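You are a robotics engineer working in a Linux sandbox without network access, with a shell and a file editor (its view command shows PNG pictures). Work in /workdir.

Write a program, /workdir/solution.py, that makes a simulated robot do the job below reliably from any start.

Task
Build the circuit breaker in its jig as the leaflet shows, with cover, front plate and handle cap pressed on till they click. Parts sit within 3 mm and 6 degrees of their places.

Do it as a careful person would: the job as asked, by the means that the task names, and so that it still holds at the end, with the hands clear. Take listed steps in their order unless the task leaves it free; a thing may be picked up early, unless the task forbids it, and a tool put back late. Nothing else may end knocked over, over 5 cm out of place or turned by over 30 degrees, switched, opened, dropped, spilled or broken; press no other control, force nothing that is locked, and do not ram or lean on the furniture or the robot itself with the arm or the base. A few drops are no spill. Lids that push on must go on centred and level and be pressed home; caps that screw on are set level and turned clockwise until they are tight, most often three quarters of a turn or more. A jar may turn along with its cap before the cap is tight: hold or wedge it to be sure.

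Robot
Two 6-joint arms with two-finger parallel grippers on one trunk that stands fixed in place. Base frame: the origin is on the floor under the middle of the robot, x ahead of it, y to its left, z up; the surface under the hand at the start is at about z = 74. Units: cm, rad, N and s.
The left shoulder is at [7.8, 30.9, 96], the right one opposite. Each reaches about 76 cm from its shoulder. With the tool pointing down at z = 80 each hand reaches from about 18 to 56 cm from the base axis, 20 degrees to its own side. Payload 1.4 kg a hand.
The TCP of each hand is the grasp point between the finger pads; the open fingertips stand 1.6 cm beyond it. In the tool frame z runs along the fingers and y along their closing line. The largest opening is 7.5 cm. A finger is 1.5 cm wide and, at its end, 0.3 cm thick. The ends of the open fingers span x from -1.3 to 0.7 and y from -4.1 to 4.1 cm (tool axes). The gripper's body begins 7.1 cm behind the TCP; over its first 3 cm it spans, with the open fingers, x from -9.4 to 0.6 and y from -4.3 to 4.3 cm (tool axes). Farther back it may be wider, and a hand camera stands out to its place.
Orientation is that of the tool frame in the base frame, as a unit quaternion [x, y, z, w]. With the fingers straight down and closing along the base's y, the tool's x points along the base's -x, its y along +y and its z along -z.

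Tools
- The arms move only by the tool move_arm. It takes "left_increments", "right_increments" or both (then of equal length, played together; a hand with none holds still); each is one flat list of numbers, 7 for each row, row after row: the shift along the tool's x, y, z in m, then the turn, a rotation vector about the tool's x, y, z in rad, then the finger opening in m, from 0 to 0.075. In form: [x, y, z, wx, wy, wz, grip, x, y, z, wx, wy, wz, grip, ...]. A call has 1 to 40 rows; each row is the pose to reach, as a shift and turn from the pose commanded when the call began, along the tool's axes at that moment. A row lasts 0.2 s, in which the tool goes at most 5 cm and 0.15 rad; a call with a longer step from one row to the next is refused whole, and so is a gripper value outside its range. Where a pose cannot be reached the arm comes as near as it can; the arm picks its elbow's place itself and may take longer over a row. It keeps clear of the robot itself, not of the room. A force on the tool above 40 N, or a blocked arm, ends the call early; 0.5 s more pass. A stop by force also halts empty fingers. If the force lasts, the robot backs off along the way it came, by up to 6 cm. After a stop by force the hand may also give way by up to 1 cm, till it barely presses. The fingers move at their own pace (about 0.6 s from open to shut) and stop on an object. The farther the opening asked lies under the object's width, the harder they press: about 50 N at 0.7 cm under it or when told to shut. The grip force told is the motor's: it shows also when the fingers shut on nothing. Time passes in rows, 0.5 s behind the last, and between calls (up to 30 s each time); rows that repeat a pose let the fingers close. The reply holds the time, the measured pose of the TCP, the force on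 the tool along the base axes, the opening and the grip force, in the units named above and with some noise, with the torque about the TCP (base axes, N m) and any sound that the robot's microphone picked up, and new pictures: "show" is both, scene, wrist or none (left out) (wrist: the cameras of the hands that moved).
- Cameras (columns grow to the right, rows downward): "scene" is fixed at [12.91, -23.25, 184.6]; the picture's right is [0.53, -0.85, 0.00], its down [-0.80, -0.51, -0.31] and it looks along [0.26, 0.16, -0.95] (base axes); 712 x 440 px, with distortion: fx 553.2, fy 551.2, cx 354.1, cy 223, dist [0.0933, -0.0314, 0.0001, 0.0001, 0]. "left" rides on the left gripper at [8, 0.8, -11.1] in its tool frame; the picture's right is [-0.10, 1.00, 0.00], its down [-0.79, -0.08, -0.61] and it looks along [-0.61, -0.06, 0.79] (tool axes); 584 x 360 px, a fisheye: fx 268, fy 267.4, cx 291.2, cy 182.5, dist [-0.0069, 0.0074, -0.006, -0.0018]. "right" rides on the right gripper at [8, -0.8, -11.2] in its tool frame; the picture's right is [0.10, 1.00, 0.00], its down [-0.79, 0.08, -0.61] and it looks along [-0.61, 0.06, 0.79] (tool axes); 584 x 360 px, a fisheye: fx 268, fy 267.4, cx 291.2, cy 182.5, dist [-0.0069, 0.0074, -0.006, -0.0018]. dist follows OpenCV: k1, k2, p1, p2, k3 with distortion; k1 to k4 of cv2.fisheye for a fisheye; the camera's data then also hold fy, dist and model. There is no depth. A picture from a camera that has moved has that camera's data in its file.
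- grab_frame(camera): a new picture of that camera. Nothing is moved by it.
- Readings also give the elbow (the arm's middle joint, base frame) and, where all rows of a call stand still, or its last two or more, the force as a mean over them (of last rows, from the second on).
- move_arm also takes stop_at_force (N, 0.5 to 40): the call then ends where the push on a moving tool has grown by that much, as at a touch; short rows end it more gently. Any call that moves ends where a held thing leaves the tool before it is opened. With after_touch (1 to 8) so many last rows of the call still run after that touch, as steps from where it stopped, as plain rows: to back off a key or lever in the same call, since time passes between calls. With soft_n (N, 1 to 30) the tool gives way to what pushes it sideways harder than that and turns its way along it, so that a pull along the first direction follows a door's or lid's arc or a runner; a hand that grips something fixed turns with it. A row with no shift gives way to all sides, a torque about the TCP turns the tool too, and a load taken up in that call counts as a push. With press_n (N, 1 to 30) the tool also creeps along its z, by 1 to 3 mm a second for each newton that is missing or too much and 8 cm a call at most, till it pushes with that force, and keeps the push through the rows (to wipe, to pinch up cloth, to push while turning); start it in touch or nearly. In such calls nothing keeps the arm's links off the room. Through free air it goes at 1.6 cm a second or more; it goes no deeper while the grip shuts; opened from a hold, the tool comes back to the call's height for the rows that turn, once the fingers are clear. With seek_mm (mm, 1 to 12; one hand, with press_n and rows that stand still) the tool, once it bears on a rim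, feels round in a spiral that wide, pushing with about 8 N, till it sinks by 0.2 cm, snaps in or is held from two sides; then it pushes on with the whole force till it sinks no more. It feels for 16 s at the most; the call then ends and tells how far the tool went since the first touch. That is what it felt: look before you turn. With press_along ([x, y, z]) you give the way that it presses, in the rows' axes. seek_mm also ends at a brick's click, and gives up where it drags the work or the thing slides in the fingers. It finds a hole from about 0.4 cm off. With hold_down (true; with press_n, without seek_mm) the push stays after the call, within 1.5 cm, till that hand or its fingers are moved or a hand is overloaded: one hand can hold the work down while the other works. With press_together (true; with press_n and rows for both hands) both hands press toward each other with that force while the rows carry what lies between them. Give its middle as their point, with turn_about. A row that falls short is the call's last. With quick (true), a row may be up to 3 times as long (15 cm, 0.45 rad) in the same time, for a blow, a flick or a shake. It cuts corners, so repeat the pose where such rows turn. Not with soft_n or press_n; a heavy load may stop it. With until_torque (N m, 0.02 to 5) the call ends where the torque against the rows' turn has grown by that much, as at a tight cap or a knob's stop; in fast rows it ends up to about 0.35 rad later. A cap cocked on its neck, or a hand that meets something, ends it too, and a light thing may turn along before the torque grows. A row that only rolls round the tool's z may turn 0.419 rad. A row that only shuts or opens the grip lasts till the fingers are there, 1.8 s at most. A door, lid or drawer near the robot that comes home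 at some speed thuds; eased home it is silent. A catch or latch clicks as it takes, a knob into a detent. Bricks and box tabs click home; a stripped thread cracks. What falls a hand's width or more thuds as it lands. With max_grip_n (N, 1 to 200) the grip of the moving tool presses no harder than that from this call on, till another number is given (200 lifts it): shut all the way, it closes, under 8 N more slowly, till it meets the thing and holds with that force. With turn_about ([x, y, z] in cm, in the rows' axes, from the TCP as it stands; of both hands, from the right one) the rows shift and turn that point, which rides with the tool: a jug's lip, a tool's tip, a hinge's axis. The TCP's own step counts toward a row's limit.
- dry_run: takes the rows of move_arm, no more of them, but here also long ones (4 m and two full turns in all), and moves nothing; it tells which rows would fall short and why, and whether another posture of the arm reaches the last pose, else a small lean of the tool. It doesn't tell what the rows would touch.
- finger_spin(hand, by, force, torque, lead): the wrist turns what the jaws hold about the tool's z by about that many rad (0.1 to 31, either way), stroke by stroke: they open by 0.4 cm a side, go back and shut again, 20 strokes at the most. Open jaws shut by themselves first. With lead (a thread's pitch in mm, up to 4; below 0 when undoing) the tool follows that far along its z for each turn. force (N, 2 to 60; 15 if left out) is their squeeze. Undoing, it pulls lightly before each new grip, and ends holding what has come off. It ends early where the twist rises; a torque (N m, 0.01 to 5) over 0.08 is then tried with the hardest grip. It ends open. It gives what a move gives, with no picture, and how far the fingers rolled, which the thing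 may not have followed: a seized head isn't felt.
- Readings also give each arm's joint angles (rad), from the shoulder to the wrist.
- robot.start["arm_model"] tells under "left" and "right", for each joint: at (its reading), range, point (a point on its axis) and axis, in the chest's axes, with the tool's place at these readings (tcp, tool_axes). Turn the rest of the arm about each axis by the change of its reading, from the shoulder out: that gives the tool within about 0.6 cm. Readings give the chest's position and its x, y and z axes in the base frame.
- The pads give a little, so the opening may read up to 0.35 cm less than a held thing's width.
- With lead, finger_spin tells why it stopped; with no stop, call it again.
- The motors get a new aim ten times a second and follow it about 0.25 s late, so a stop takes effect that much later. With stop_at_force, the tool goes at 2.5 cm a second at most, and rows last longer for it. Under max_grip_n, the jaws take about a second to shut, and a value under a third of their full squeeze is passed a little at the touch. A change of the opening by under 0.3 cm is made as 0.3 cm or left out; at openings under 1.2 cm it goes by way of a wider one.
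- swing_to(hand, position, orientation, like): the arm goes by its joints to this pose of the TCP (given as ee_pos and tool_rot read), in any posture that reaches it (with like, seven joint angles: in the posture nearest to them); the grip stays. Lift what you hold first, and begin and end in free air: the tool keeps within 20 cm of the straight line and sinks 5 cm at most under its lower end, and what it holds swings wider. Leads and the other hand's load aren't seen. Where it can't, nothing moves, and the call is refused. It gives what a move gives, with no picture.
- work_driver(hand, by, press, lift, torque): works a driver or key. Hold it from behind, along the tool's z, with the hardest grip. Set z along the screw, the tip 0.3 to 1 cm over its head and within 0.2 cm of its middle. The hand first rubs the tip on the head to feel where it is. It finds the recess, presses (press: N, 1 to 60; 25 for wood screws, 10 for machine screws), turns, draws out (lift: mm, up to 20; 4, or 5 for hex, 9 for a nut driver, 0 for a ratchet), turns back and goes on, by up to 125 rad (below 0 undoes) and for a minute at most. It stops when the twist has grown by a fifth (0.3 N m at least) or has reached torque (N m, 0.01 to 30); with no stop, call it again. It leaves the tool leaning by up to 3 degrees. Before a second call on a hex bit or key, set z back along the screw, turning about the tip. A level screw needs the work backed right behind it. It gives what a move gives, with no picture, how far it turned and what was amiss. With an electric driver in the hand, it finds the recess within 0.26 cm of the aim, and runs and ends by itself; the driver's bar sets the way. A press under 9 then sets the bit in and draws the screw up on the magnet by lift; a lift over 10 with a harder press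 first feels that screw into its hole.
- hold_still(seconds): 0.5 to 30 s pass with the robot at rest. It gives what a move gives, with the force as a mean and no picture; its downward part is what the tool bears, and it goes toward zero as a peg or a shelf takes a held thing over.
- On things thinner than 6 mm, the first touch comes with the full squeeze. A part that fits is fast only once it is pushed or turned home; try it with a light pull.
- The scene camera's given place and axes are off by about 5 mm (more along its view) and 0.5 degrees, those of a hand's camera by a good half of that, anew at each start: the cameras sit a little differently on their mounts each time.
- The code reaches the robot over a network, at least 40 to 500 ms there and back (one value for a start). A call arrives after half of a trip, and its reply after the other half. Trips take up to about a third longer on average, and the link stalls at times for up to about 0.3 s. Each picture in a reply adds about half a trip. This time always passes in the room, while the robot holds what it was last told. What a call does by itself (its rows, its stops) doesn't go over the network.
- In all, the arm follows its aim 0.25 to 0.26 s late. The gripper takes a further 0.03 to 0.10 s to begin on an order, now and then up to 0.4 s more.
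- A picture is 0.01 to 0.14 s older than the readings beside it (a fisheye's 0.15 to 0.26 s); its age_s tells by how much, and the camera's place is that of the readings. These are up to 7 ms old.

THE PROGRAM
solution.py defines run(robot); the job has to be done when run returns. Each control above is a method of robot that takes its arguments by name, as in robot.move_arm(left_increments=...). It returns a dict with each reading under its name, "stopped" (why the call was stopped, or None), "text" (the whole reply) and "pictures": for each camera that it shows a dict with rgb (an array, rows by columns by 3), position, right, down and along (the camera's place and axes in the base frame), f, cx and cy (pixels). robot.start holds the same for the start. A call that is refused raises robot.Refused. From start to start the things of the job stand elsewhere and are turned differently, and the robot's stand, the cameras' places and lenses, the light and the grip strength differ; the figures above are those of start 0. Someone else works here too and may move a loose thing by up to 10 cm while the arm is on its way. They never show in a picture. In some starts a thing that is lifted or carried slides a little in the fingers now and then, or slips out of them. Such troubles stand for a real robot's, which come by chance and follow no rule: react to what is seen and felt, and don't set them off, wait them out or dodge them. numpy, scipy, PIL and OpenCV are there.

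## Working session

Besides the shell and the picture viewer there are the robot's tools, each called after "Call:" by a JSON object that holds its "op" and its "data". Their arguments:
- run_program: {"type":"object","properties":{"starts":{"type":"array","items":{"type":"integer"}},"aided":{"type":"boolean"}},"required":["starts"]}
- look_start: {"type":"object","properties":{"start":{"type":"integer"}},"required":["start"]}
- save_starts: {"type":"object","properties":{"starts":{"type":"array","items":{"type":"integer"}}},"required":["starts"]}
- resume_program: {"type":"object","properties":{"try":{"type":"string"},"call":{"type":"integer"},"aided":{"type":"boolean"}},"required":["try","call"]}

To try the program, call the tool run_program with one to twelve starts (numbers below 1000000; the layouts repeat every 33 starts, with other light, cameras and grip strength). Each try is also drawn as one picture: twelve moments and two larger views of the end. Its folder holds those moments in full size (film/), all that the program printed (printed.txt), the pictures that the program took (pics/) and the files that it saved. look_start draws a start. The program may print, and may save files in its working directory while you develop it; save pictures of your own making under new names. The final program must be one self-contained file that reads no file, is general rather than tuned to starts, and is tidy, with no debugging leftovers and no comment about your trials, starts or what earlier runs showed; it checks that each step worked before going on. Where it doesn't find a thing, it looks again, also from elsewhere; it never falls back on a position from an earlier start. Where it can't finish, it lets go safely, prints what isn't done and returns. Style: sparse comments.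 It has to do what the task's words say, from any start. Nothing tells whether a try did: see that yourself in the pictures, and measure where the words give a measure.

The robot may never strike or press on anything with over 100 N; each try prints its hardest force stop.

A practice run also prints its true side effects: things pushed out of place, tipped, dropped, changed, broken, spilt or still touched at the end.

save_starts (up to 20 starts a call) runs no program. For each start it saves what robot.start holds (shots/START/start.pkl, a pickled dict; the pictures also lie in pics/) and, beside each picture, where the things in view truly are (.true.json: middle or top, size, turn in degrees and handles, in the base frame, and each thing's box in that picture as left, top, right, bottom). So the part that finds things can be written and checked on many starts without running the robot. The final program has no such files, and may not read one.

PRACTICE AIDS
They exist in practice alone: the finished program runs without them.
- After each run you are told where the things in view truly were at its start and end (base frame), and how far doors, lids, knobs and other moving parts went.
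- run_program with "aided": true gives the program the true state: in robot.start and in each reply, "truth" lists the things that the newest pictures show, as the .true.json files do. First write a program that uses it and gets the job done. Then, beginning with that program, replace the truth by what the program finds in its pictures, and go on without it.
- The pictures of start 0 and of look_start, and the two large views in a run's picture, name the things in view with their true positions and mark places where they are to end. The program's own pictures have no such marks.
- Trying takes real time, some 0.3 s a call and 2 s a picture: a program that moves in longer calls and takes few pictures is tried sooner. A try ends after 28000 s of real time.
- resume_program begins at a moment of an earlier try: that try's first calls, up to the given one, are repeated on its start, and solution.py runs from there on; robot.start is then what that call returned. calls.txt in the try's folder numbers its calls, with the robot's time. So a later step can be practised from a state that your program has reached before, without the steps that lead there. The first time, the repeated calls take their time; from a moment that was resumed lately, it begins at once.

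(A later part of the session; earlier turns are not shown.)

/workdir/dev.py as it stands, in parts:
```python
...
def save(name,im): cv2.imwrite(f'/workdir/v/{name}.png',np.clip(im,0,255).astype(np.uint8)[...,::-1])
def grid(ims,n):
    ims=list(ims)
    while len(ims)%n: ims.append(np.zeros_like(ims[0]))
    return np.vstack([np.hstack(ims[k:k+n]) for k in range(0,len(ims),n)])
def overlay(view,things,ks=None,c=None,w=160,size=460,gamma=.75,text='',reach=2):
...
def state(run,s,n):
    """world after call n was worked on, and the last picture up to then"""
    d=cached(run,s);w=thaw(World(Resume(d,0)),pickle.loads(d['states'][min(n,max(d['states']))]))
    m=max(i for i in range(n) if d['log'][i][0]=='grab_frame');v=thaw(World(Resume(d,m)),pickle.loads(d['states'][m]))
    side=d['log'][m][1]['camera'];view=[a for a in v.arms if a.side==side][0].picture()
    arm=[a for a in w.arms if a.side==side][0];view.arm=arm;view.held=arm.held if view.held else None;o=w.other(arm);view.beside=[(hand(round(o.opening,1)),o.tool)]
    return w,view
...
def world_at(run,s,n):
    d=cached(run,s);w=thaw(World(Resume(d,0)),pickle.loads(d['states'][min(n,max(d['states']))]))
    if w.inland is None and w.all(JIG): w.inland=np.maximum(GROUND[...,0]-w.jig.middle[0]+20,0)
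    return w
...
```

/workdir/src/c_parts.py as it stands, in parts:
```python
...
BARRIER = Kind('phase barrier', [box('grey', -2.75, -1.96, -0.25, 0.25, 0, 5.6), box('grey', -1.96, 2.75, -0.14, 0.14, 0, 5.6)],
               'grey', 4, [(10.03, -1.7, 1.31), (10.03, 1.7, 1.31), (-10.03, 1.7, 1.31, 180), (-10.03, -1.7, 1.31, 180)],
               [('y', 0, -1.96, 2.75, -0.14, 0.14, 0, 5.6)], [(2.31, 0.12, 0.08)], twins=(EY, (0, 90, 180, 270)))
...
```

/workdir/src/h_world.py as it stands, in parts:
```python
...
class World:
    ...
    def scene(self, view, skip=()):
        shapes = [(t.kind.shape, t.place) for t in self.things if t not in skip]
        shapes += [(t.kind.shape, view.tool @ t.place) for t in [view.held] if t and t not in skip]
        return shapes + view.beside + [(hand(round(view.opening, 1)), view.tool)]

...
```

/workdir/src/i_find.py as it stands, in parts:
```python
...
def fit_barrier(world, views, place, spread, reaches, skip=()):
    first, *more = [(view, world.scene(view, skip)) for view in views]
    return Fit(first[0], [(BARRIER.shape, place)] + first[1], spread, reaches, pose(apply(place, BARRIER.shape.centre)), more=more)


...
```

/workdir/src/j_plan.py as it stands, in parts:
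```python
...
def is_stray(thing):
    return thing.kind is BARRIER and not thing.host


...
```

Call:
{"op": "run_program", "data": {"starts": [1,2,3,4,6,7,10,12,14,19,22,32]}}

```text
start 1: the program ran to its end; ended at 594 s after 231 calls; force stops 0; side effects: none; picture: runs/024_start1/film.png
truly, at the start (base frame, cm): fixed contact middle [55.8, 11.8, 75.7], turned -24.0 degrees; splitter pack middle [38.9, 12.2, 76.0], turned 131.0 degrees; trip unit middle [47.1, -42.1, 76.2], turned -160.0 degrees; fixed contact middle [57.3, -3.7, 75.7], turned -61.0 degrees; splitter pack middle [44.4, 7.0, 76.0], turned -109.0 degrees; trip unit middle [28.5, -18.4, 76.2], turned 156.0 degrees; fixed contact middle [60.4, 23.4, 75.7], turned -97.0 degrees; splitter pack middle [34.0, 17.3, 76.0], turned -95.0 degrees; trip unit middle [53.7, -33.2, 76.2], turned -167.0 degrees; contact crossbar middle [32.2, -1.1, 75.3], turned -112.0 degrees; toggle mechanism middle [43.6, 26.6, 77.8], turned -58.0 degrees; alarm switch middle [26.4, -24.7, 75.1], turned -172.0 degrees; shunt release middle [59.1, -43.5, 75.1], turned -82.0 degrees; phase barrier middle [41.1, 19.0, 77.3], turned 0.0 degrees; phase barrier middle [43.7, 19.0, 77.3], turned 0.0 degrees; phase barrier middle [46.3, 19.0, 77.3], turned 0.0 degrees
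truly, at the end (base frame, cm): fixed contact middle [55.8, 11.8, 75.7], turned -24.0 degrees; splitter pack middle [39.5, 5.7, 76.0], turned 106.0 degrees; trip unit middle [47.1, -42.1, 76.2], turned -160.0 degrees; fixed contact middle [57.3, -3.7, 75.7], turned -61.0 degrees; splitter pack middle [44.4, 7.0, 76.0], turned -109.0 degrees; trip unit middle [28.5, -18.4, 76.2], turned 156.0 degrees; fixed contact middle [60.4, 23.4, 75.7], turned -97.0 degrees; splitter pack middle [34.0, 17.3, 76.0], turned -95.0 degrees; trip unit middle [53.7, -33.2, 76.2], turned -167.0 degrees; contact crossbar middle [32.2, -1.1, 75.3], turned -112.0 degrees; toggle mechanism middle [43.6, 26.6, 77.8], turned -58.0 degrees; alarm switch middle [26.4, -24.7, 75.1], turned -172.0 degrees; shunt release middle [59.1, -43.5, 75.1], turned -82.0 degrees; phase barrier middle [55.0, -16.7, 78.0], turned -90.0 degrees; phase barrier middle [34.9, -13.3, 78.0], turned 90.0 degrees; phase barrier middle [55.0, -13.3, 78.0], turned -90.0 degrees
48 TROUBLE the phase barrier slipped out of the fingers
91 TROUBLE the phase barrier slipped out of the fingers
The circuit breaker is built.
calls 231 pictures 63 real 926 cpu 101 MB 228

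start 2: the program ran to its end; ended at 613 s after 218 calls; force stops 0; side effects: none; picture: runs/024_start2/film.png
truly, at the start (base frame, cm): fixed contact middle [37.1, 32.1, 75.7], turned -166.0 degrees; splitter pack middle [58.7, 8.8, 76.0], turned 22.0 degrees; trip unit middle [67.8, 7.9, 76.2], turned -31.0 degrees; fixed contact middle [52.0, 3.0, 75.7], turned -28.0 degrees; splitter pack middle [40.5, 14.6, 76.0], turned -52.0 degrees; trip unit middle [62.9, -21.1, 76.2], turned 67.0 degrees; fixed contact middle [60.3, 34.2, 75.7], turned -162.0 degrees; splitter pack middle [34.5, 18.3, 76.0], turned -133.0 degrees; trip unit middle [60.0, -36.4, 76.2], turned 176.0 degrees; contact crossbar middle [38.9, 2.6, 75.3], turned -115.0 degrees; toggle mechanism middle [60.4, 17.6, 77.8], turned -171.0 degrees; alarm switch middle [66.0, -13.4, 75.1], turned 92.0 degrees; shunt release middle [52.7, -27.6, 75.1], turned 91.0 degrees; phase barrier middle [46.1, 24.0, 77.3], turned 0.0 degrees; phase barrier middle [48.7, 24.0, 77.3], turned 0.0 degrees; phase barrier middle [51.3, 24.0, 77.3], turned 0.0 degrees
truly, at the end (base frame, cm): fixed contact middle [37.1, 32.1, 75.7], turned -166.0 degrees; splitter pack middle [58.7, 8.8, 76.0], turned 22.0 degrees; trip unit middle [67.8, 7.9, 76.2], turned -31.0 degrees; fixed contact middle [52.0, 3.0, 75.7], turned -28.0 degrees; splitter pack middle [40.5, 14.6, 76.0], turned -52.0 degrees; trip unit middle [62.9, -21.1, 76.2], turned 67.0 degrees; fixed contact middle [60.3, 34.2, 75.7], turned -162.0 degrees; splitter pack middle [34.5, 18.3, 76.0], turned -133.0 degrees; trip unit middle [60.0, -36.4, 76.2], turned 176.0 degrees; contact crossbar middle [38.9, 2.6, 75.3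], turned -115.0 degrees; toggle mechanism middle [60.4, 17.6, 77.8], turned -171.0 degrees; alarm switch middle [66.0, -13.4, 75.1], turned 92.0 degrees; shunt release middle [52.7, -27.6, 75.1], turned 91.0 degrees; phase barrier middle [60.1, -11.6, 78.0], turned -90.0 degrees; phase barrier middle [40.0, -11.6, 78.0], turned 90.0 degrees; phase barrier middle [60.1, -8.2, 78.0], turned -90.0 degrees
48 TROUBLE the phase barrier slipped out of the fingers
101 TROUBLE the phase barrier slipped out of the fingers
148 TROUBLE something stands next to the phase barrier
The circuit breaker is built.
calls 218 pictures 62 real 985 cpu 122 MB 231

start 3: the program ran to its end; ended at 1305 s after 504 calls; force stops 1, the hardest at 40 N; side effects: mccb barrier3 is still touched; picture: runs/024_start3/film.png
truly, at the start (base frame, cm): fixed contact middle [55.4, -38.0, 75.7], turned 115.0 degrees; splitter pack middle [54.7, 0.0, 76.0], turned -80.0 degrees; trip unit middle [27.0, -23.4, 76.2], turned 0.0 degrees; fixed contact middle [24.5, 5.2, 75.7], turned 137.0 degrees; splitter pack middle [52.8, 22.2, 76.0], turned 4.0 degrees; trip unit middle [37.8, -45.9, 76.2], turned 170.0 degrees; fixed contact middle [55.1, -10.9, 75.7], turned 170.0 degrees; splitter pack middle [42.0, 21.8, 76.0], turned 34.0 degrees; trip unit middle [43.0, -58.2, 76.2], turned -7.0 degrees; contact crossbar middle [25.9, -7.7, 75.3], turned -109.0 degrees; toggle mechanism middle [28.2, 11.5, 77.8], turned 106.0 degrees; alarm switch middle [65.6, -40.6, 75.1], turned 64.0 degrees; shunt release middle [25.1, -62.4, 75.1], turned 152.0 degrees; phase barrier middle [36.1, 14.0, 77.3], turned 0.0 degrees; phase barrier middle [38.7, 14.0, 77.3], turned 0.0 degrees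; phase barrier middle [41.3, 14.0, 77.3], turned 0.0 degrees
truly, at the end (base frame, cm): fixed contact middle [47.6, -40.8, 75.7], turned 115.0 degrees; splitter pack middle [54.7, 0.0, 76.0], turned -80.0 degrees; trip unit middle [27.0, -23.3, 76.2], turned 1.0 degrees; fixed contact middle [24.5, 5.2, 75.7], turned 137.0 degrees; splitter pack middle [52.8, 22.2, 76.0], turned 4.0 degrees; trip unit middle [37.8, -45.9, 76.2], turned 170.0 degrees; fixed contact middle [55.1, -10.9, 75.7], turned 170.0 degrees; splitter pack middle [42.0, 21.8, 76.0], turned 34.0 degrees; trip unit middle [43.0, -58.2, 76.2], turned -7.0 degrees; contact crossbar middle [25.9, -7.7, 75.3], turned -109.0 degrees; toggle mechanism middle [28.2, 11.5, 77.8], turned 106.0 degrees; alarm switch middle [65.6, -40.6, 75.1], turned 64.0 degrees; shunt release middle [25.1, -62.4, 75.1], turned 152.0 degrees; phase barrier middle [50.1, -21.7, 78.0], turned -90.0 degrees; phase barrier middle [29.9, -18.3, 78.0], turned -90.0 degrees; phase barrier middle [50.1, -18.2, 78.0], turned -90.0 degrees
48 TROUBLE the phase barrier slipped out of the fingers
91 TROUBLE the phase barrier slipped out of the fingers
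165 TROUBLE the phase barrier sits badly in the fingers
173 TROUBLE the phase barrier sits badly in the fingers
212 TROUBLE the phase barrier is not where it was
343 TROUBLE the phase barrier sits badly in the fingers
351 TROUBLE the phase barrier sits badly in the fingers
417 TROUBLE the phase barrier sits badly in the fingers
425 TROUBLE the phase barrier sits badly in the fingers
484 TROUBLE the phase barrier sits badly in the fingers
488 TROUBLE the right hand does not get where it should
Stopped: the right hand does not get where it should. Not fitted: phase barrier.
While clearing away: the spot for the phase barrier is not free
While clearing away: the spot for the phase barrier is not free
While clearing away: the spot for the phase barrier is not free
While clearing away: the spot for the phase barrier is not free
calls 504 pictures 158 real 1776 cpu 182 MB 236

start 4: the program ran to its end; ended at 1405 s after 540 calls; force stops 0; side effects: none; picture: runs/024_start4/film.png
truly, at the start (base frame, cm): fixed contact middle [32.7, 38.0, 75.7], turned 149.0 degrees; splitter pack middle [58.4, 6.3, 76.0], turned 155.0 degrees; trip unit middle [59.2, -4.9, 76.2], turned -78.0 degrees; fixed contact middle [59.3, 14.7, 75.7], turned 8.0 degrees; splitter pack middle [45.6, 38.3, 76.0], turned 177.0 degrees; trip unit middle [49.9, -28.2, 76.2], turned 28.0 degrees; fixed contact middle [57.0, 39.4, 75.7], turned -152.0 degrees; splitter pack middle [45.9, 5.8, 76.0], turned 0.0 degrees; trip unit middle [50.1, -21.0, 76.2], turned 156.0 degrees; contact crossbar middle [33.7, 21.0, 75.3], turned -8.0 degrees; toggle mechanism middle [44.6, 13.6, 77.8], turned 72.0 degrees; alarm switch middle [53.7, -44.8, 75.1], turned 144.0 degrees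; shunt release middle [57.9, -30.4, 75.1], turned 60.0 degrees; phase barrier middle [41.1, 29.0, 77.3], turned 0.0 degrees; phase barrier middle [43.7, 29.0, 77.3], turned 0.0 degrees; phase barrier middle [46.3, 29.0, 77.3], turned 0.0 degrees
truly, at the end (base frame, cm): fixed contact middle [32.7, 38.0, 75.7], turned 149.0 degrees; splitter pack middle [52.3, 11.4, 76.0], turned 149.0 degrees; trip unit middle [59.2, -4.9, 76.2], turned -78.0 degrees; fixed contact middle [59.3, 14.7, 75.7], turned 8.0 degrees; splitter pack middle [45.6, 38.3, 76.0], turned 177.0 degrees; trip unit middle [49.9, -28.2, 76.2], turned 28.0 degrees; fixed contact middle [57.0, 39.4, 75.7], turned -152.0 degrees; splitter pack middle [45.9, 5.8, 76.0], turned 0.0 degrees; trip unit middle [50.1, -21.0, 76.2], turned 156.0 degrees; contact crossbar middle [33.7, 21.0, 75.3], turned -8.0 degrees; toggle mechanism middle [44.6, 13.6, 77.8], turned 72.0 degrees; alarm switch middle [53.7, -44.8, 75.1], turned 144.0 degrees; shunt release middle [57.9, -30.4, 75.1], turned 60.0 degrees; phase barrier middle [34.9, -6.6, 78.0], turned 90.0 degrees; phase barrier middle [55.1, -3.3, 78.0], turned -90.0 degrees; phase barrier middle [31.2, 3.6, 76.8], turned -119.0 degrees
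47 TROUBLE the phase barrier slipped out of the fingers
93 TROUBLE the phase barrier slipped out of the fingers
196 TROUBLE it cannot be taken hold of where it lies
322 TROUBLE the phase barrier does not go in
422 TROUBLE the phase barrier does not go in
454 TROUBLE no phase barrier is to be seen
468 TROUBLE the phase barrier is not where it was
492 TROUBLE no phase barrier is to be seen
505 TROUBLE the phase barrier is not where it was
530 TROUBLE no phase barrier is to be seen
539 TROUBLE the phase barrier is not where it was
Stopped: the phase barrier is not where it was. Not fitted: phase barrier.
calls 540 pictures 190 real 1896 cpu 192 MB 231

start 6: the program ran to its end; ended at 933 s after 316 calls; force stops 0; side effects: none; picture: runs/024_start6/film.png
truly, at the start (base frame, cm): fixed contact middle [50.6, 24.9, 75.7], turned 64.0 degrees; splitter pack middle [64.3, -17.5, 76.0], turned -74.0 degrees; trip unit middle [34.8, -22.6, 76.2], turned -95.0 degrees; fixed contact middle [34.5, -12.0, 75.7], turned -7.0 degrees; splitter pack middle [50.1, -5.0, 76.0], turned -87.0 degrees; trip unit middle [46.2, -51.2, 76.2], turned -82.0 degrees; fixed contact middle [64.6, -28.5, 75.7], turned -83.0 degrees; splitter pack middle [34.5, 3.1, 76.0], turned -56.0 degrees; trip unit middle [59.0, -46.6, 76.2], turned 151.0 degrees; contact crossbar middle [63.4, 15.1, 75.3], turned -36.0 degrees; toggle mechanism middle [54.7, -0.6, 77.8], turned -2.0 degrees; alarm switch middle [52.4, -51.5, 75.1], turned -60.0 degrees; shunt release middle [64.6, -35.3, 75.1], turned -31.0 degrees; phase barrier middle [46.1, 14.0, 77.3], turned 0.0 degrees; phase barrier middle [48.7, 14.0, 77.3], turned 0.0 degrees; phase barrier middle [51.3, 14.0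, 77.3], turned 0.0 degrees
truly, at the end (base frame, cm): fixed contact middle [50.6, 24.9, 75.7], turned 64.0 degrees; splitter pack middle [64.3, -17.5, 76.0], turned -74.0 degrees; trip unit middle [34.7, -22.5, 76.2], turned -94.0 degrees; fixed contact middle [34.5, -12.0, 75.7], turned -7.0 degrees; splitter pack middle [50.1, -5.0, 76.0], turned -87.0 degrees; trip unit middle [46.2, -51.2, 76.2], turned -82.0 degrees; fixed contact middle [64.6, -28.5, 75.7], turned -83.0 degrees; splitter pack middle [34.5, 3.1, 76.0], turned -56.0 degrees; trip unit middle [59.0, -46.6, 76.2], turned 151.0 degrees; contact crossbar middle [63.4, 15.1, 75.3], turned -36.0 degrees; toggle mechanism middle [54.7, -0.6, 77.8], turned -2.0 degrees; alarm switch middle [52.4, -51.5, 75.1], turned -60.0 degrees; shunt release middle [64.6, -35.3, 75.1], turned -31.0 degrees; phase barrier middle [40.0, -21.7, 78.0], turned -90.0 degrees; phase barrier middle [60.1, -21.6, 78.0], turned -90.0 degrees; phase barrier middle [40.0, -18.2, 78.0], turned -90.0 degrees
48 TROUBLE the phase barrier slipped out of the fingers
98 TROUBLE the phase barrier slipped out of the fingers
115 TROUBLE something stands next to the phase barrier
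136 TROUBLE the phase barrier is not where it was
233 TROUBLE no phase barrier is to be seen
246 TROUBLE the phase barrier is not where it was
259 TROUBLE the phase barrier is not where it was
283 TROUBLE no phase barrier is to be seen
The circuit breaker is built.
calls 316 pictures 104 real 1303 cpu 183 MB 232

start 7: the program ran to its end; ended at 1521 s after 580 calls; force stops 0; side effects: none; picture: runs/024_start7/film.png
truly, at the start (base frame, cm): fixed contact middle [56.2, 13.1, 75.7], turned -123.0 degrees; splitter pack middle [65.7, 14.7, 76.0], turned -61.0 degrees; trip unit middle [58.8, -25.5, 76.2], turned 126.0 degrees; fixed contact middle [42.1, 14.3, 75.7], turned -28.0 degrees; splitter pack middle [28.2, 16.5, 76.0], turned -98.0 degrees; trip unit middle [50.8, -34.3, 76.2], turned 126.0 degrees; fixed contact middle [64.7, 29.4, 75.7], turned -180.0 degrees; splitter pack middle [46.5, 5.4, 76.0], turned -163.0 degrees; trip unit middle [49.4, -23.8, 76.2], turned -105.0 degrees; contact crossbar middle [29.9, -4.9, 75.3], turned -111.0 degrees; toggle mechanism middle [61.6, -5.3, 77.8], turned -30.0 degrees; alarm switch middle [59.7, -11.8, 75.1], turned -27.0 degrees; shunt release middle [52.3, -45.0, 75.1], turned -73.0 degrees; phase barrier middle [41.1, 24.0, 77.3], turned 0.0 degrees; phase barrier middle [43.7, 24.0, 77.3], turned 0.0 degrees; phase barrier middle [46.3, 24.0, 77.3], turned 0.0 degrees
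truly, at the end (base frame, cm): fixed contact middle [56.2, 13.1, 75.7], turned -123.0 degrees; splitter pack middle [65.7, 14.7, 76.0], turned -61.0 degrees; trip unit middle [58.8, -25.5, 76.2], turned 126.0 degrees; fixed contact middle [42.1, 14.3, 75.7], turned -28.0 degrees; splitter pack middle [28.2, 16.5, 76.0], turned -98.0 degrees; trip unit middle [50.8, -34.3, 76.2], turned 126.0 degrees; fixed contact middle [64.7, 29.4, 75.7], turned -180.0 degrees; splitter pack middle [46.5, 5.4, 76.0], turned -163.0 degrees; trip unit middle [49.4, -23.8, 76.2], turned -105.0 degrees; contact crossbar middle [29.9, -4.9, 75.3], turned -111.0 degrees; toggle mechanism middle [61.6, -5.3, 77.8], turned -30.0 degrees; alarm switch middle [59.7, -11.8, 75.1], turned -27.0 degrees; shunt release middle [52.3, -45.0, 75.1], turned -73.0 degrees; phase barrier middle [55.1, -11.6, 78.0], turned -90.0 degrees; phase barrier middle [37.6, 5.6, 76.8], turned -44.0 degrees; phase barrier middle [55.1, -8.3, 78.0], turned -90.0 degrees
48 TROUBLE the phase barrier slipped out of the fingers
102 TROUBLE the phase barrier slipped out of the fingers
205 TROUBLE it cannot be taken hold of where it lies
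318 TROUBLE the phase barrier does not go in
403 TROUBLE the phase barrier does not go in
439 TROUBLE the phase barrier is not where it was
467 TROUBLE the phase barrier is not where it was
495 TROUBLE the phase barrier is not where it was
523 TROUBLE the phase barrier is not where it was
551 TROUBLE the phase barrier is not where it was
579 TROUBLE the phase barrier is not where it was
Stopped: the phase barrier is not where it was. Not fitted: phase barrier.
calls 580 pictures 217 real 1922 cpu 181 MB 231

start 10: the program ran to its end; ended at 1443 s after 559 calls; force stops 0; side effects: none; picture: runs/024_start10/film.png
truly, at the start (base frame, cm): fixed contact middle [58.7, -35.4, 75.7], turned -75.0 degrees; splitter pack middle [60.1, 8.0, 76.0], turned 66.0 degrees; trip unit middle [61.2, -9.9, 76.2], turned -37.0 degrees; fixed contact middle [55.1, -1.7, 75.7], turned -15.0 degrees; splitter pack middle [32.7, 31.2, 76.0], turned 18.0 degrees; trip unit middle [52.6, -51.0, 76.2], turned -7.0 degrees; fixed contact middle [41.8, 6.4, 75.7], turned 19.0 degrees; splitter pack middle [30.9, -17.2, 76.0], turned 161.0 degrees; trip unit middle [31.8, -53.6, 76.2], turned 149.0 degrees; contact crossbar middle [52.0, 30.7, 75.3], turned -15.0 degrees; toggle mechanism middle [65.2, 18.5, 77.8], turned -120.0 degrees; alarm switch middle [39.8, -52.4, 75.1], turned 158.0 degrees; shunt release middle [48.3, -42.6, 75.1], turned 51.0 degrees; phase barrier middle [41.1, 19.0, 77.3], turned 0.0 degrees; phase barrier middle [43.7, 19.0, 77.3], turned 0.0 degrees; phase barrier middle [46.3, 19.0, 77.3], turned 0.0 degrees
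truly, at the end (base frame, cm): fixed contact middle [58.7, -35.4, 75.7], turned -75.0 degrees; splitter pack middle [60.1, 8.0, 76.0], turned 66.0 degrees; trip unit middle [61.2, -9.9, 76.2], turned -37.0 degrees; fixed contact middle [55.1, -1.7, 75.7], turned -15.0 degrees; splitter pack middle [32.7, 31.2, 76.0], turned 18.0 degrees; trip unit middle [52.6, -51.0, 76.2], turned -7.0 degrees; fixed contact middle [41.8, 6.4, 75.7], turned 17.0 degrees; splitter pack middle [30.9, -17.2, 76.0], turned 161.0 degrees; trip unit middle [31.8, -53.6, 76.2], turned 149.0 degrees; contact crossbar middle [52.0, 30.7, 75.3], turned -15.0 degrees; toggle mechanism middle [65.2, 18.5, 77.8], turned -120.0 degrees; alarm switch middle [39.8, -52.4, 75.1], turned 158.0 degrees; shunt release middle [48.3, -42.6, 75.1], turned 51.0 degrees; phase barrier middle [59.0, -27.5, 76.8], turned -135.0 degrees; phase barrier middle [49.8, -30.7, 76.8], turned -44.0 degrees; phase barrier middle [46.3, 19.0, 77.3], turned 0.0 degrees
48 TROUBLE the phase barrier slipped out of the fingers
161 TROUBLE the phase barrier does not go in
246 TROUBLE the phase barrier does not go in
274 TROUBLE the phase barrier slipped out of the fingers
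297 TROUBLE the phase barrier is not where it was
319 TROUBLE the phase barrier is not where it was
429 TROUBLE the phase barrier does not go in
514 TROUBLE the phase barrier does not go in
558 TROUBLE the phase barrier is not where it was
Stopped: the phase barrier is not where it was. Not fitted: phase barrier, phase barrier, phase barrier, phase barrier.
calls 559 pictures 216 real 1971 cpu 166 MB 238

start 12: the program ran to its end; ended at 1461 s after 577 calls; force stops 0; side effects: none; picture: runs/024_start12/film.png
truly, at the start (base frame, cm): fixed contact middle [27.9, 12.9, 75.7], turned 95.0 degrees; splitter pack middle [37.6, 13.1, 76.0], turned -11.0 degrees; trip unit middle [50.9, -24.5, 76.2], turned -9.0 degrees; fixed contact middle [52.2, 25.7, 75.7], turned 62.0 degrees; splitter pack middle [24.8, -4.5, 76.0], turned -11.0 degrees; trip unit middle [42.6, -29.2, 76.2], turned 152.0 degrees; fixed contact middle [45.2, 8.0, 75.7], turned -120.0 degrees; splitter pack middle [53.1, 5.9, 76.0], turned 104.0 degrees; trip unit middle [38.2, -52.5, 76.2], turned 102.0 degrees; contact crossbar middle [30.9, 3.8, 75.3], turned -1.0 degrees; toggle mechanism middle [47.0, 32.8, 77.8], turned 152.0 degrees; alarm switch middle [51.7, -33.1, 75.1], turned 21.0 degrees; shunt release middle [55.3, -40.4, 75.1], turned -115.0 degrees; phase barrier middle [36.1, 24.0, 77.3], turned 0.0 degrees; phase barrier middle [38.7, 24.0, 77.3], turned 0.0 degrees; phase barrier middle [41.3, 24.0, 77.3], turned 0.0 degrees
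truly, at the end (base frame, cm): fixed contact middle [27.9, 12.9, 75.7], turned 95.0 degrees; splitter pack middle [37.4, 12.8, 76.0], turned -7.0 degrees; trip unit middle [50.9, -24.5, 76.2], turned -9.0 degrees; fixed contact middle [52.2, 25.7, 75.7], turned 62.0 degrees; splitter pack middle [24.8, -4.5, 76.0], turned -11.0 degrees; trip unit middle [42.6, -29.2, 76.2], turned 152.0 degrees; fixed contact middle [51.6, 14.1, 75.7], turned -98.0 degrees; splitter pack middle [53.1, 5.9, 76.0], turned 104.0 degrees; trip unit middle [38.2, -52.5, 76.2], turned 102.0 degrees; contact crossbar middle [30.9, 3.8, 75.3], turned -1.0 degrees; toggle mechanism middle [47.0, 32.8, 77.8], turned 152.0 degrees; alarm switch middle [51.7, -33.1, 75.1], turned 21.0 degrees; shunt release middle [55.3, -40.4, 75.1], turned -115.0 degrees; phase barrier middle [41.4, 4.3, 76.8], turned 167.0 degrees; phase barrier middle [50.1, -11.7, 78.0], turned -90.0 degrees; phase barrier middle [50.1, -8.4, 78.0], turned -90.0 degrees
48 TROUBLE the phase barrier slipped out of the fingers
73 TROUBLE the phase barrier is not where it was
131 TROUBLE the phase barrier slipped out of the fingers
206 TROUBLE the spot for the phase barrier is not free
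216 TROUBLE the spot for the phase barrier is not free
337 TROUBLE the phase barrier does not go in
422 TROUBLE the phase barrier does not go in
454 TROUBLE the phase barrier is not where it was
474 TROUBLE the phase barrier is not where it was
512 TROUBLE the phase barrier is not where it was
546 TROUBLE the phase barrier is not where it was
576 TROUBLE the phase barrier is not where it was
Stopped: the phase barrier is not where it was. Not fitted: phase barrier, phase barrier.
calls 577 pictures 224 real 1902 cpu 222 MB 230

start 14: the program ran to its end; ended at 1486 s after 577 calls; force stops 0; side effects: none; picture: runs/024_start14/film.png
truly, at the start (base frame, cm): fixed contact middle [51.1, -0.2, 75.7], turned -28.0 degrees; splitter pack middle [55.7, -12.1, 76.0], turned 72.0 degrees; trip unit middle [55.9, -40.4, 76.2], turned 79.0 degrees; fixed contact middle [26.2, -9.2, 75.7], turned 24.0 degrees; splitter pack middle [55.0, 20.3, 76.0], turned -40.0 degrees; trip unit middle [46.8, -38.1, 76.2], turned -104.0 degrees; fixed contact middle [39.1, -1.6, 75.7], turned -44.0 degrees; splitter pack middle [40.2, 5.9, 76.0], turned 43.0 degrees; trip unit middle [50.2, -28.2, 76.2], turned 149.0 degrees; contact crossbar middle [28.4, 1.2, 75.3], turned 46.0 degrees; toggle mechanism middle [27.0, 11.9, 77.8], turned 143.0 degrees; alarm switch middle [25.8, -15.7, 75.1], turned -146.0 degrees; shunt release middle [50.5, -52.7, 75.1], turned -12.0 degrees; phase barrier middle [36.1, 19.0, 77.3], turned 0.0 degrees; phase barrier middle [38.7, 19.0, 77.3], turned 0.0 degrees; phase barrier middle [41.3, 19.0, 77.3], turned 0.0 degrees
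truly, at the end (base frame, cm): fixed contact middle [51.1, -0.2, 75.7], turned -28.0 degrees; splitter pack middle [55.7, -12.1, 76.0], turned 72.0 degrees; trip unit middle [55.9, -40.4, 76.2], turned 79.0 degrees; fixed contact middle [26.2, -9.2, 75.7], turned 24.0 degrees; splitter pack middle [55.0, 20.3, 76.0], turned -40.0 degrees; trip unit middle [46.8, -38.1, 76.2], turned -104.0 degrees; fixed contact middle [39.1, -1.6, 75.7], turned -44.0 degrees; splitter pack middle [40.2, 5.9, 76.0], turned 43.0 degrees; trip unit middle [50.2, -28.2, 76.2], turned 149.0 degrees; contact crossbar middle [28.4, 1.2, 75.3], turned 46.0 degrees; toggle mechanism middle [27.0, 11.9, 77.8], turned 143.0 degrees; alarm switch middle [25.8, -15.7, 75.1], turned -146.0 degrees; shunt release middle [50.5, -52.7, 75.1], turned -12.0 degrees; phase barrier middle [33.8, 9.4, 76.8], turned 166.0 degrees; phase barrier middle [50.1, -16.6, 78.0], turned -90.0 degrees; phase barrier middle [50.1, -13.3, 78.0], turned -90.0 degrees
48 TROUBLE the phase barrier slipped out of the fingers
116 TROUBLE the phase barrier slipped out of the fingers
133 TROUBLE something stands next to the phase barrier
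284 TROUBLE the phase barrier does not go in
372 TROUBLE the phase barrier does not go in
408 TROUBLE the phase barrier is not where it was
436 TROUBLE the phase barrier is not where it was
464 TROUBLE the phase barrier is not where it was
492 TROUBLE the phase barrier is not where it was
520 TROUBLE the phase barrier is not where it was
548 TROUBLE the phase barrier is not where it was
576 TROUBLE the phase barrier is not where it was
Stopped: the phase barrier is not where it was. Not fitted: phase barrier, phase barrier.
calls 577 pictures 227 real 1868 cpu 184 MB 230

start 19: the program ran to its end; ended at 1425 s after 641 calls; force stops 0; side effects: none; picture: runs/024_start19/film.png
truly, at the start (base frame, cm): fixed contact middle [50.9, 33.0, 75.7], turned -142.0 degrees; splitter pack middle [23.6, -3.0, 76.0], turned 0.0 degrees; trip unit middle [53.8, -34.7, 76.2], turned -15.0 degrees; fixed contact middle [41.3, 18.5, 75.7], turned 177.0 degrees; splitter pack middle [31.0, 39.3, 76.0], turned -158.0 degrees; trip unit middle [41.1, -29.3, 76.2], turned 131.0 degrees; fixed contact middle [54.1, 24.3, 75.7], turned -51.0 degrees; splitter pack middle [24.1, 10.9, 76.0], turned -178.0 degrees; trip unit middle [49.3, -23.3, 76.2], turned 157.0 degrees; contact crossbar middle [42.6, 42.6, 75.3], turned 79.0 degrees; toggle mechanism middle [36.9, 17.0, 77.8], turned -6.0 degrees; alarm switch middle [27.2, -11.5, 75.1], turned -150.0 degrees; shunt release middle [54.5, -43.4, 75.1], turned 116.0 degrees; phase barrier middle [36.1, 29.0, 77.3], turned 0.0 degrees; phase barrier middle [38.7, 29.0, 77.3], turned 0.0 degrees; phase barrier middle [41.3, 29.0, 77.3], turned 0.0 degrees
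truly, at the end (base frame, cm): fixed contact middle [50.9, 33.0, 75.7], turned -142.0 degrees; splitter pack middle [23.6, -3.0, 76.0], turned 0.0 degrees; trip unit middle [53.8, -34.7, 76.2], turned -15.0 degrees; fixed contact middle [41.3, 18.5, 75.7], turned 177.0 degrees; splitter pack middle [31.0, 39.3, 76.0], turned -158.0 degrees; trip unit middle [41.1, -29.3, 76.2], turned 131.0 degrees; fixed contact middle [54.1, 24.3, 75.7], turned -51.0 degrees; splitter pack middle [24.1, 10.9, 76.0], turned -178.0 degrees; trip unit middle [49.3, -23.3, 76.2], turned 157.0 degrees; contact crossbar middle [42.6, 42.6, 75.3], turned 79.0 degrees; toggle mechanism middle [36.9, 17.0, 77.8], turned -6.0 degrees; alarm switch middle [27.2, -11.5, 75.1], turned -150.0 degrees; shunt release middle [54.5, -43.4, 75.1], turned 116.0 degrees; phase barrier middle [26.4, 5.0, 76.8], turned -122.0 degrees; phase barrier middle [50.0, -6.7, 78.0], turned -90.0 degrees; phase barrier middle [29.9, -6.7, 78.0], turned 90.0 degrees
47 TROUBLE the phase barrier slipped out of the fingers
180 TROUBLE the phase barrier slipped out of the fingers
406 TROUBLE the phase barrier does not go in
497 TROUBLE the phase barrier sits badly in the fingers
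530 TROUBLE no phase barrier is to be seen
548 TROUBLE no phase barrier is to be seen
566 TROUBLE no phase barrier is to be seen
584 TROUBLE no phase barrier is to be seen
602 TROUBLE no phase barrier is to be seen
620 TROUBLE no phase barrier is to be seen
640 TROUBLE the phase barrier is not where it was
Stopped: the phase barrier is not where it was. Not fitted: phase barrier.
calls 641 pictures 229 real 1968 cpu 249 MB 229

start 22: the program ran to its end; ended at 929 s after 319 calls; force stops 0; side effects: none; picture: runs/024_start22/film.png
truly, at the start (base frame, cm): fixed contact middle [34.9, -5.8, 75.7], turned 171.0 degrees; splitter pack middle [53.4, 11.4, 76.0], turned -82.0 degrees; trip unit middle [65.4, -13.3, 76.2], turned -23.0 degrees; fixed contact middle [65.2, -2.7, 75.7], turned 133.0 degrees; splitter pack middle [57.0, 17.4, 76.0], turned -176.0 degrees; trip unit middle [50.2, -46.4, 76.2], turned -32.0 degrees; fixed contact middle [65.1, 5.3, 75.7], turned 40.0 degrees; splitter pack middle [58.9, 11.2, 76.0], turned 7.0 degrees; trip unit middle [61.8, -42.1, 76.2], turned 131.0 degrees; contact crossbar middle [42.1, 13.1, 75.3], turned 128.0 degrees; toggle mechanism middle [51.4, 41.7, 77.8], turned 144.0 degrees; alarm switch middle [62.3, -22.8, 75.1], turned -153.0 degrees; shunt release middle [44.7, -32.0, 75.1], turned 91.0 degrees; phase barrier middle [46.1, 29.0, 77.3], turned 0.0 degrees; phase barrier middle [48.7, 29.0, 77.3], turned 0.0 degrees; phase barrier middle [51.3, 29.0, 77.3], turned 0.0 degrees
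truly, at the end (base frame, cm): fixed contact middle [36.4, 2.5, 75.7], turned 158.0 degrees; splitter pack middle [53.4, 11.4, 76.0], turned -82.0 degrees; trip unit middle [65.4, -13.3, 76.2], turned -23.0 degrees; fixed contact middle [65.2, -2.7, 75.7], turned 133.0 degrees; splitter pack middle [58.1, 17.4, 76.0], turned 175.0 degrees; trip unit middle [50.2, -46.4, 76.2], turned -32.0 degrees; fixed contact middle [65.1, 5.3, 75.7], turned 40.0 degrees; splitter pack middle [58.9, 11.2, 76.0], turned 7.0 degrees; trip unit middle [61.8, -42.1, 76.2], turned 131.0 degrees; contact crossbar middle [42.1, 13.1, 75.3], turned 128.0 degrees; toggle mechanism middle [52.9, 41.9, 77.8], turned 176.0 degrees; alarm switch middle [62.3, -22.8, 75.1], turned -153.0 degrees; shunt release middle [44.7, -32.0, 75.1], turned 91.0 degrees; phase barrier middle [40.0, -6.8, 78.0], turned -90.0 degrees; phase barrier middle [40.0, -3.4, 78.0], turned 90.0 degrees; phase barrier middle [60.1, -6.7, 78.0], turned -90.0 degrees
47 TROUBLE the phase barrier slipped out of the fingers
68 TROUBLE the fingers missed the phase barrier
122 TROUBLE the phase barrier slipped out of the fingers
181 TROUBLE the fingers missed the phase barrier
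260 TROUBLE something stands next to the phase barrier
The circuit breaker is built.
calls 319 pictures 93 real 1285 cpu 169 MB 229

start 32: the program ran to its end; ended at 803 s after 308 calls; force stops 0; side effects: none; picture: runs/024_start32/film.png
truly, at the start (base frame, cm): fixed contact middle [53.7, 34.9, 75.7], turned -94.0 degrees; splitter pack middle [39.8, -10.6, 76.0], turned -93.0 degrees; trip unit middle [68.1, -21.5, 76.2], turned -136.0 degrees; fixed contact middle [39.8, -4.3, 75.7], turned 143.0 degrees; splitter pack middle [55.0, 9.6, 76.0], turned 72.0 degrees; trip unit middle [60.8, -18.3, 76.2], turned -71.0 degrees; fixed contact middle [44.7, 14.4, 75.7], turned 120.0 degrees; splitter pack middle [66.0, 12.4, 76.0], turned -122.0 degrees; trip unit middle [41.3, -45.7, 76.2], turned -86.0 degrees; contact crossbar middle [44.5, 40.6, 75.3], turned 73.0 degrees; toggle mechanism middle [57.5, 17.4, 77.8], turned 146.0 degrees; alarm switch middle [47.4, -50.1, 75.1], turned -83.0 degrees; shunt release middle [55.7, -35.1, 75.1], turned 24.0 degrees; phase barrier middle [51.1, 29.0, 77.3], turned 0.0 degrees; phase barrier middle [53.7, 29.0, 77.3], turned 0.0 degrees; phase barrier middle [56.3, 29.0, 77.3], turned 0.0 degrees
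truly, at the end (base frame, cm): fixed contact middle [53.7, 34.9, 75.7], turned -94.0 degrees; splitter pack middle [39.8, -10.6, 76.0], turned -93.0 degrees; trip unit middle [68.1, -21.5, 76.2], turned -136.0 degrees; fixed contact middle [39.8, -4.3, 75.7], turned 143.0 degrees; splitter pack middle [55.0, 9.6, 76.0], turned 72.0 degrees; trip unit middle [60.8, -18.3, 76.2], turned -71.0 degrees; fixed contact middle [44.7, 14.4, 75.7], turned 120.0 degrees; splitter pack middle [66.0, 12.4, 76.0], turned -122.0 degrees; trip unit middle [41.3, -45.7, 76.2], turned -86.0 degrees; contact crossbar middle [44.5, 40.6, 75.3], turned 73.0 degrees; toggle mechanism middle [57.5, 17.4, 77.8], turned 146.0 degrees; alarm switch middle [47.4, -50.1, 75.1], turned -83.0 degrees; shunt release middle [55.7, -35.1, 75.1], turned 24.0 degrees; phase barrier middle [65.1, -6.7, 78.0], turned -90.0 degrees; phase barrier middle [42.8, 29.8, 74.2], turned 108.0 degrees; phase barrier middle [65.1, -3.3, 78.0], turned -90.0 degrees
48 TROUBLE the phase barrier slipped out of the fingers
108 TROUBLE the phase barrier slipped out of the fingers
222 TROUBLE the spot for the phase barrier is not free
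232 TROUBLE the spot for the phase barrier is not free
242 TROUBLE the spot for the phase barrier is not free
252 TROUBLE the spot for the phase barrier is not free
262 TROUBLE the spot for the phase barrier is not free
272 TROUBLE the spot for the phase barrier is not free
282 TROUBLE the spot for the phase barrier is not free
292 TROUBLE the spot for the phase barrier is not free
302 TROUBLE the spot for the phase barrier is not free
Stopped: the spot for the phase barrier is not free. Not fitted: phase barrier.
While clearing away: the spot for the phase barrier is not free
While clearing away: the phase barrier slipped out of the fingers
calls 308 pictures 93 real 1205 cpu 122 MB 234
```

```bash
cd /workdir && for s in 10 6; do echo "=== $s"; grep -v "rehearsed\|peck\|  jig \|still there\|  at \| aim \|MARK\|solved" runs/024_start$s/say.txt | cut -c1-170 | sed -n 1,62p; done
```

```text
=== 10
40 phase barrier [10.03 -1.7   1.31] phas [40. 19.] Ry35/35=3.0
44    sight 0.60+0.63 [ 0.04 -0.12  0.22] 0.8
46    grip 0.37 of 0.28
48 DROPPED 6 [46.7   8.24 86.15]
48 TROUBLE the phase barrier slipped out of the fingers
55    barrier? 0.56 152 [41.93 12.81 76.76] lean 13 0.00 True
55    looked; missing []
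57    examine barrier 0.50 87 [0.1 0.  0.1 0. ]
59    examine barrier 0.49 76 [0.1 0.  0.1 0. ]
61    examine barrier 0.69 71 [ 0.1   0.    0.76 -0.27]
63    examine barrier 0.46 93 [-0.5   0.    0.76 -0.87]
65    examine barrier 0.40 109 [-0.5   0.    0.76 -0.87]
69    examine barrier 0.52 84 [-0.5   0.    0.76 -0.87]
71    examine barrier 0.40 105 [-0.5   0.    0.76 -0.87]
73    examine barrier 0.69 104 [-1.1   0.    0.76 -1.47]
73    barrier 0.40 [-0.01  0.02  0.23] [ 0.    0.07 -1.  ]
73 phase barrier [10.03 -1.7   1.31] phas [41. 13.] Ry20/20=1.9
77    grip 0.15 of 0.28
83    side 0.80 [-0.1  0.   0.2] [ 0.  -0.5  0. ]
87    side 0.79 [ 0.    0.   -0.15] [ 0.  -0.5  0. ]
90    side 0.82 [-0.05  0.   -0.15] [0. 0. 0.]
93    side 0.80 [-0.    0.   -0.15] [0.  0.5 0. ]
97    side 0.80 [ 0.    0.   -0.15] [ 0.  -0.5  0. ]
100    side 0.79 [ 0.   0.  -0.2] [ 0.  -0.5  0. ]
103    side 0.78 [ 0.    0.   -0.15] [ 0.  -0.5  0. ]
107    side 0.79 [ 0.    0.   -0.15] [ 0.  -0.5  0. ]
110    side 0.80 [ 0.05  0.   -0.15] [0. 1. 0.]
113    side 0.80 [ 0.    0.   -0.15] [ 0.  -0.5  0. ]
117    side 0.81 [ 0.05  0.   -0.1 ] [0.  0.5 0. ]
120    side 0.82 [ 0.05  0.   -0.15] [0. 1. 0.]
123    side 0.81 [ 0.05  0.   -0.2 ] [0. 1. 0.]
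127    side 0.78 [-0.   0.  -0.2] [0.  0.5 0. ]
130    side 0.80 [-0.    0.   -0.15] [0.  0.5 0. ]
133    side 0.80 [-0.    0.   -0.15] [0.  0.5 0. ]
137    side 0.79 [-0.05  0.   -0.15] [0.  0.5 0. ]
140    side 0.80 [-0.    0.   -0.15] [0.  0.5 0. ]
143    side 0.80 [-0.    0.   -0.15] [0. 1. 0.]
147    side 0.81 [-0.    0.   -0.15] [0. 1. 0.]
150    side 0.80 [-0.05  0.   -0.2 ] [0. 1. 0.]
153    side 0.80 [-0.05  0.   -0.15] [0.  0.5 0. ]
157    side 0.81 [-0.05  0.   -0.15] [0. 1. 0.]
160    side 0.81 [-0.05  0.   -0.15] [0. 1. 0.]
161 TROUBLE the phase barrier does not go in
161 phase barrier [10.03 -1.7   1.31] phas [41. 13.] Ry20/20=1.9
168    side 0.81 [0.   0.   0.05] [0. 1. 0.]
172    side 0.81 [ 0.   0.  -0.2] [0. 0. 0.]
175    side 0.80 [-0.05  0.   -0.2 ] [0.  0.5 0. ]
178    side 0.80 [-0.05  0.   -0.15] [0. 0. 0.]
182    side 0.79 [-0.05  0.   -0.15] [ 0.  -0.5  0. ]
185    side 0.78 [-0.05  0.   -0.2 ] [ 0.  -0.5  0. ]
188    side 0.81 [-0.05  0.   -0.2 ] [0. 1. 0.]
192    side 0.80 [-0.05  0.   -0.15] [0. 1. 0.]
195    side 0.79 [-0.1  0.  -0.2] [0. 0. 0.]
198    side 0.81 [-0.05  0.   -0.2 ] [0.  0.5 0. ]
202    side 0.80 [-0.05  0.   -0.2 ] [0. 1. 0.]
205    side 0.79 [-0.1  0.  -0.2] [0.  0.5 0. ]
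208    side 0.81 [-0.05  0.   -0.2 ] [0. 0. 0.]
212    side 0.79 [-0.05  0.   -0.2 ] [0. 0. 0.]
215    side 0.80 [-0.1  0.  -0.2] [0. 0. 0.]
218    side 0.82 [-0.05  0.   -0.15] [0.  0.5 0. ]
222    side 0.80 [-0.05  0.   -0.15] [0. 0. 0.]
225    side 0.80 [-0.1   0.   -0.15] [0. 0. 0.]
=== 6
40 phase barrier [10.03 -1.7   1.31] phas [47. 14.] Ry35/35=3.3
44    sight 0.58+0.65 [ 0.16 -0.22  0.15] 0.5
46    grip 0.37 of 0.28
48 DROPPED 6 [53.    3.49 87.15]
48 TROUBLE the phase barrier slipped out of the fingers
55    barrier? 0.47 123 [46.13  4.44 76.76] lean 2 0.00 True
55    looked; missing []
57    examine barrier 0.32 94 [0.09 0.   0.09 0.  ]
59    examine barrier 0.52 105 [0.09 0.   0.09 0.  ]
61    examine barrier 0.40 106 [0.09 0.   0.09 0.  ]
63    examine barrier 0.86 108 [1.59 0.   0.09 1.22]
65    examine barrier 0.34 103 [1.59 0.   0.09 1.22]
69    examine barrier 0.61 92 [3.09 0.   0.09 0.62]
69    barrier 0.35 [-0.06  0.18  0.31] [0.01 0.04 1.  ]
69 phase barrier [10.03 -1.7   1.31] phas [49. 14.] Ry45/45=4.6
72    sight 0.75+0.66 [-0.05 -0.36  0.31] 0.4
74    grip 0.37 of 0.28
80    side 0.73 [-0.16  0.    0.25] [ 0.  -1.5  0. ]
83    end [ 0.09 -0.2   0.04]
87    side sits 0.43 [0.  0.  0.1] [0. 2. 0.]
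87 phase barrier [10.03  1.7   1.31] phas [52. 14.] Ly40/40>[38.  7.]=8.4 then phas [52. 14.] Ry45/45=0.0
91    sight 0.84+0.76 [-0.2  -0.16  0.29] -0.6
96    grip 0.15 of 0.28
98    HEARD thud None
98 DROPPED 9 [37.81 17.76 90.78]
98 TROUBLE the phase barrier slipped out of the fingers
105    barrier? 0.82 192 [49.38 19.89 74.2 ] lean 86 0.00 True
105    barrier? 0.34 92 [28.11 19.87 74.78] lean 78 0.00 False
105    barrier? 0.34 91 [27.82 19.26 76.68] lean 66 0.00 False
105    barrier? 0.32 83 [28.02 19.87 75.49] lean 65 0.00 False
105    barrier? 0.56 78 [44.58  5.3  78.32] lean 0 0.00 True
105    looked; missing ['phase barrier']
107    examine barrier 0.95 103 [ 0.09  0.   -0.51  0.  ]
109    examine barrier 0.98 112 [ 0.09  0.   -0.51  1.5 ]
111    examine barrier 0.77 106 [ 0.09 -0.6  -0.51  1.5 ]
111    barrier 0.78 [-0.17  0.04 -0.1 ] [-0.05  1.    0.  ]
111 phase barrier [10.03  1.7   1.31] phas [54. 13.] Ly50/50>[30.  0.]=8.4 then phas [54. 13.] Ry40/40=0.0
115    sight 0.98+0.71 [0.09 0.3  0.02] 0.4
115 TROUBLE something stands next to the phase barrier
122    barrier? 0.47 81 [55.57 14.06 77.58] lean 24 0.00 True
122    looked; missing []
128    examine barrier 0.24 116 [0.07 0.   0.07 0.  ]
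134    examine barrier 0.12 105 [0.07 0.   0.07 0.  ]
136 TROUBLE the phase barrier is not where it was
143    barrier? 0.38 45 [45.34  6.73 79.43] lean 4 0.00 True
143    looked; missing ['phase barrier']
143 phase barrier [10.03  1.7   1.31] phas [54. 13.] Ly45/45>[30.  0.]=8.6 then phas [54. 13.] Ry45/45=0.0
146    sight 1.14+0.72 [0.05 0.16 0.07] 0.1
148    grip 0.15 of 0.28
155    grip 0.41 of 0.28
165    side 0.76 [-0.05  0.    0.  ] [0.  0.5 0. ]
169    side 0.81 [-0.1   0.   -0.15] [ 0.  -0.5  0. ]
172    side 0.77 [-0.1   0.   -0.25] [ 0.  -0.5  0. ]
175    end [ 0.17 -0.12  0.12]
179    side sits 0.42 [-0.05  0.   -0.05] [0. 3. 0.]
179 phase barrier [-10.03   1.7    1.31] phas [49. 20.] Lx3/90>[46. -7.]=7.0 then phas [49. 20.] Ry91/20=0.0
186    grip 5.40 of 5.50
193    grip 0.18 of 0.28
203    side 0.85 [-0.34  0.   -0.16] [ 0. -2.  0.]
207    side 0.82 [ 0.1   0.   -0.15] [0. 1. 0.]
210    end [-0.01  0.06  0.02]
214    side sits 0.69 [0.07 0.   0.3 ] [0. 3. 0.]
```

```bash
cd /workdir && ./py <<'E'
import dev;dev.LOUD=False
ims=[]
for s,ns in ((10,(57,59,61,63,65,73)),(6,(57,59,61,63,65,69))):
    for n in ns:
        w,v=state(24,s,n);w=world_at(24,s,n-1);v.arm=w.arms[v.arm.side=='right'];th=[t for t in w.things if is_stray(t)][0]
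        f=fit_barrier(w,[v],th.place,(0.5,0.5,0.3,0.06,0.06,0.06),(12,8,6,4,3,2,2),[th])
        ims.append(overlay(v,[(BARRIER.shape,f.place)]+w.scene(v,[th]),[0],None,170,330,text='%d:%d %s %.2f'%(s,n,v.arm.side,f.score)))
save('a',grid(ims,6))
E
```

```text
(no output)
```

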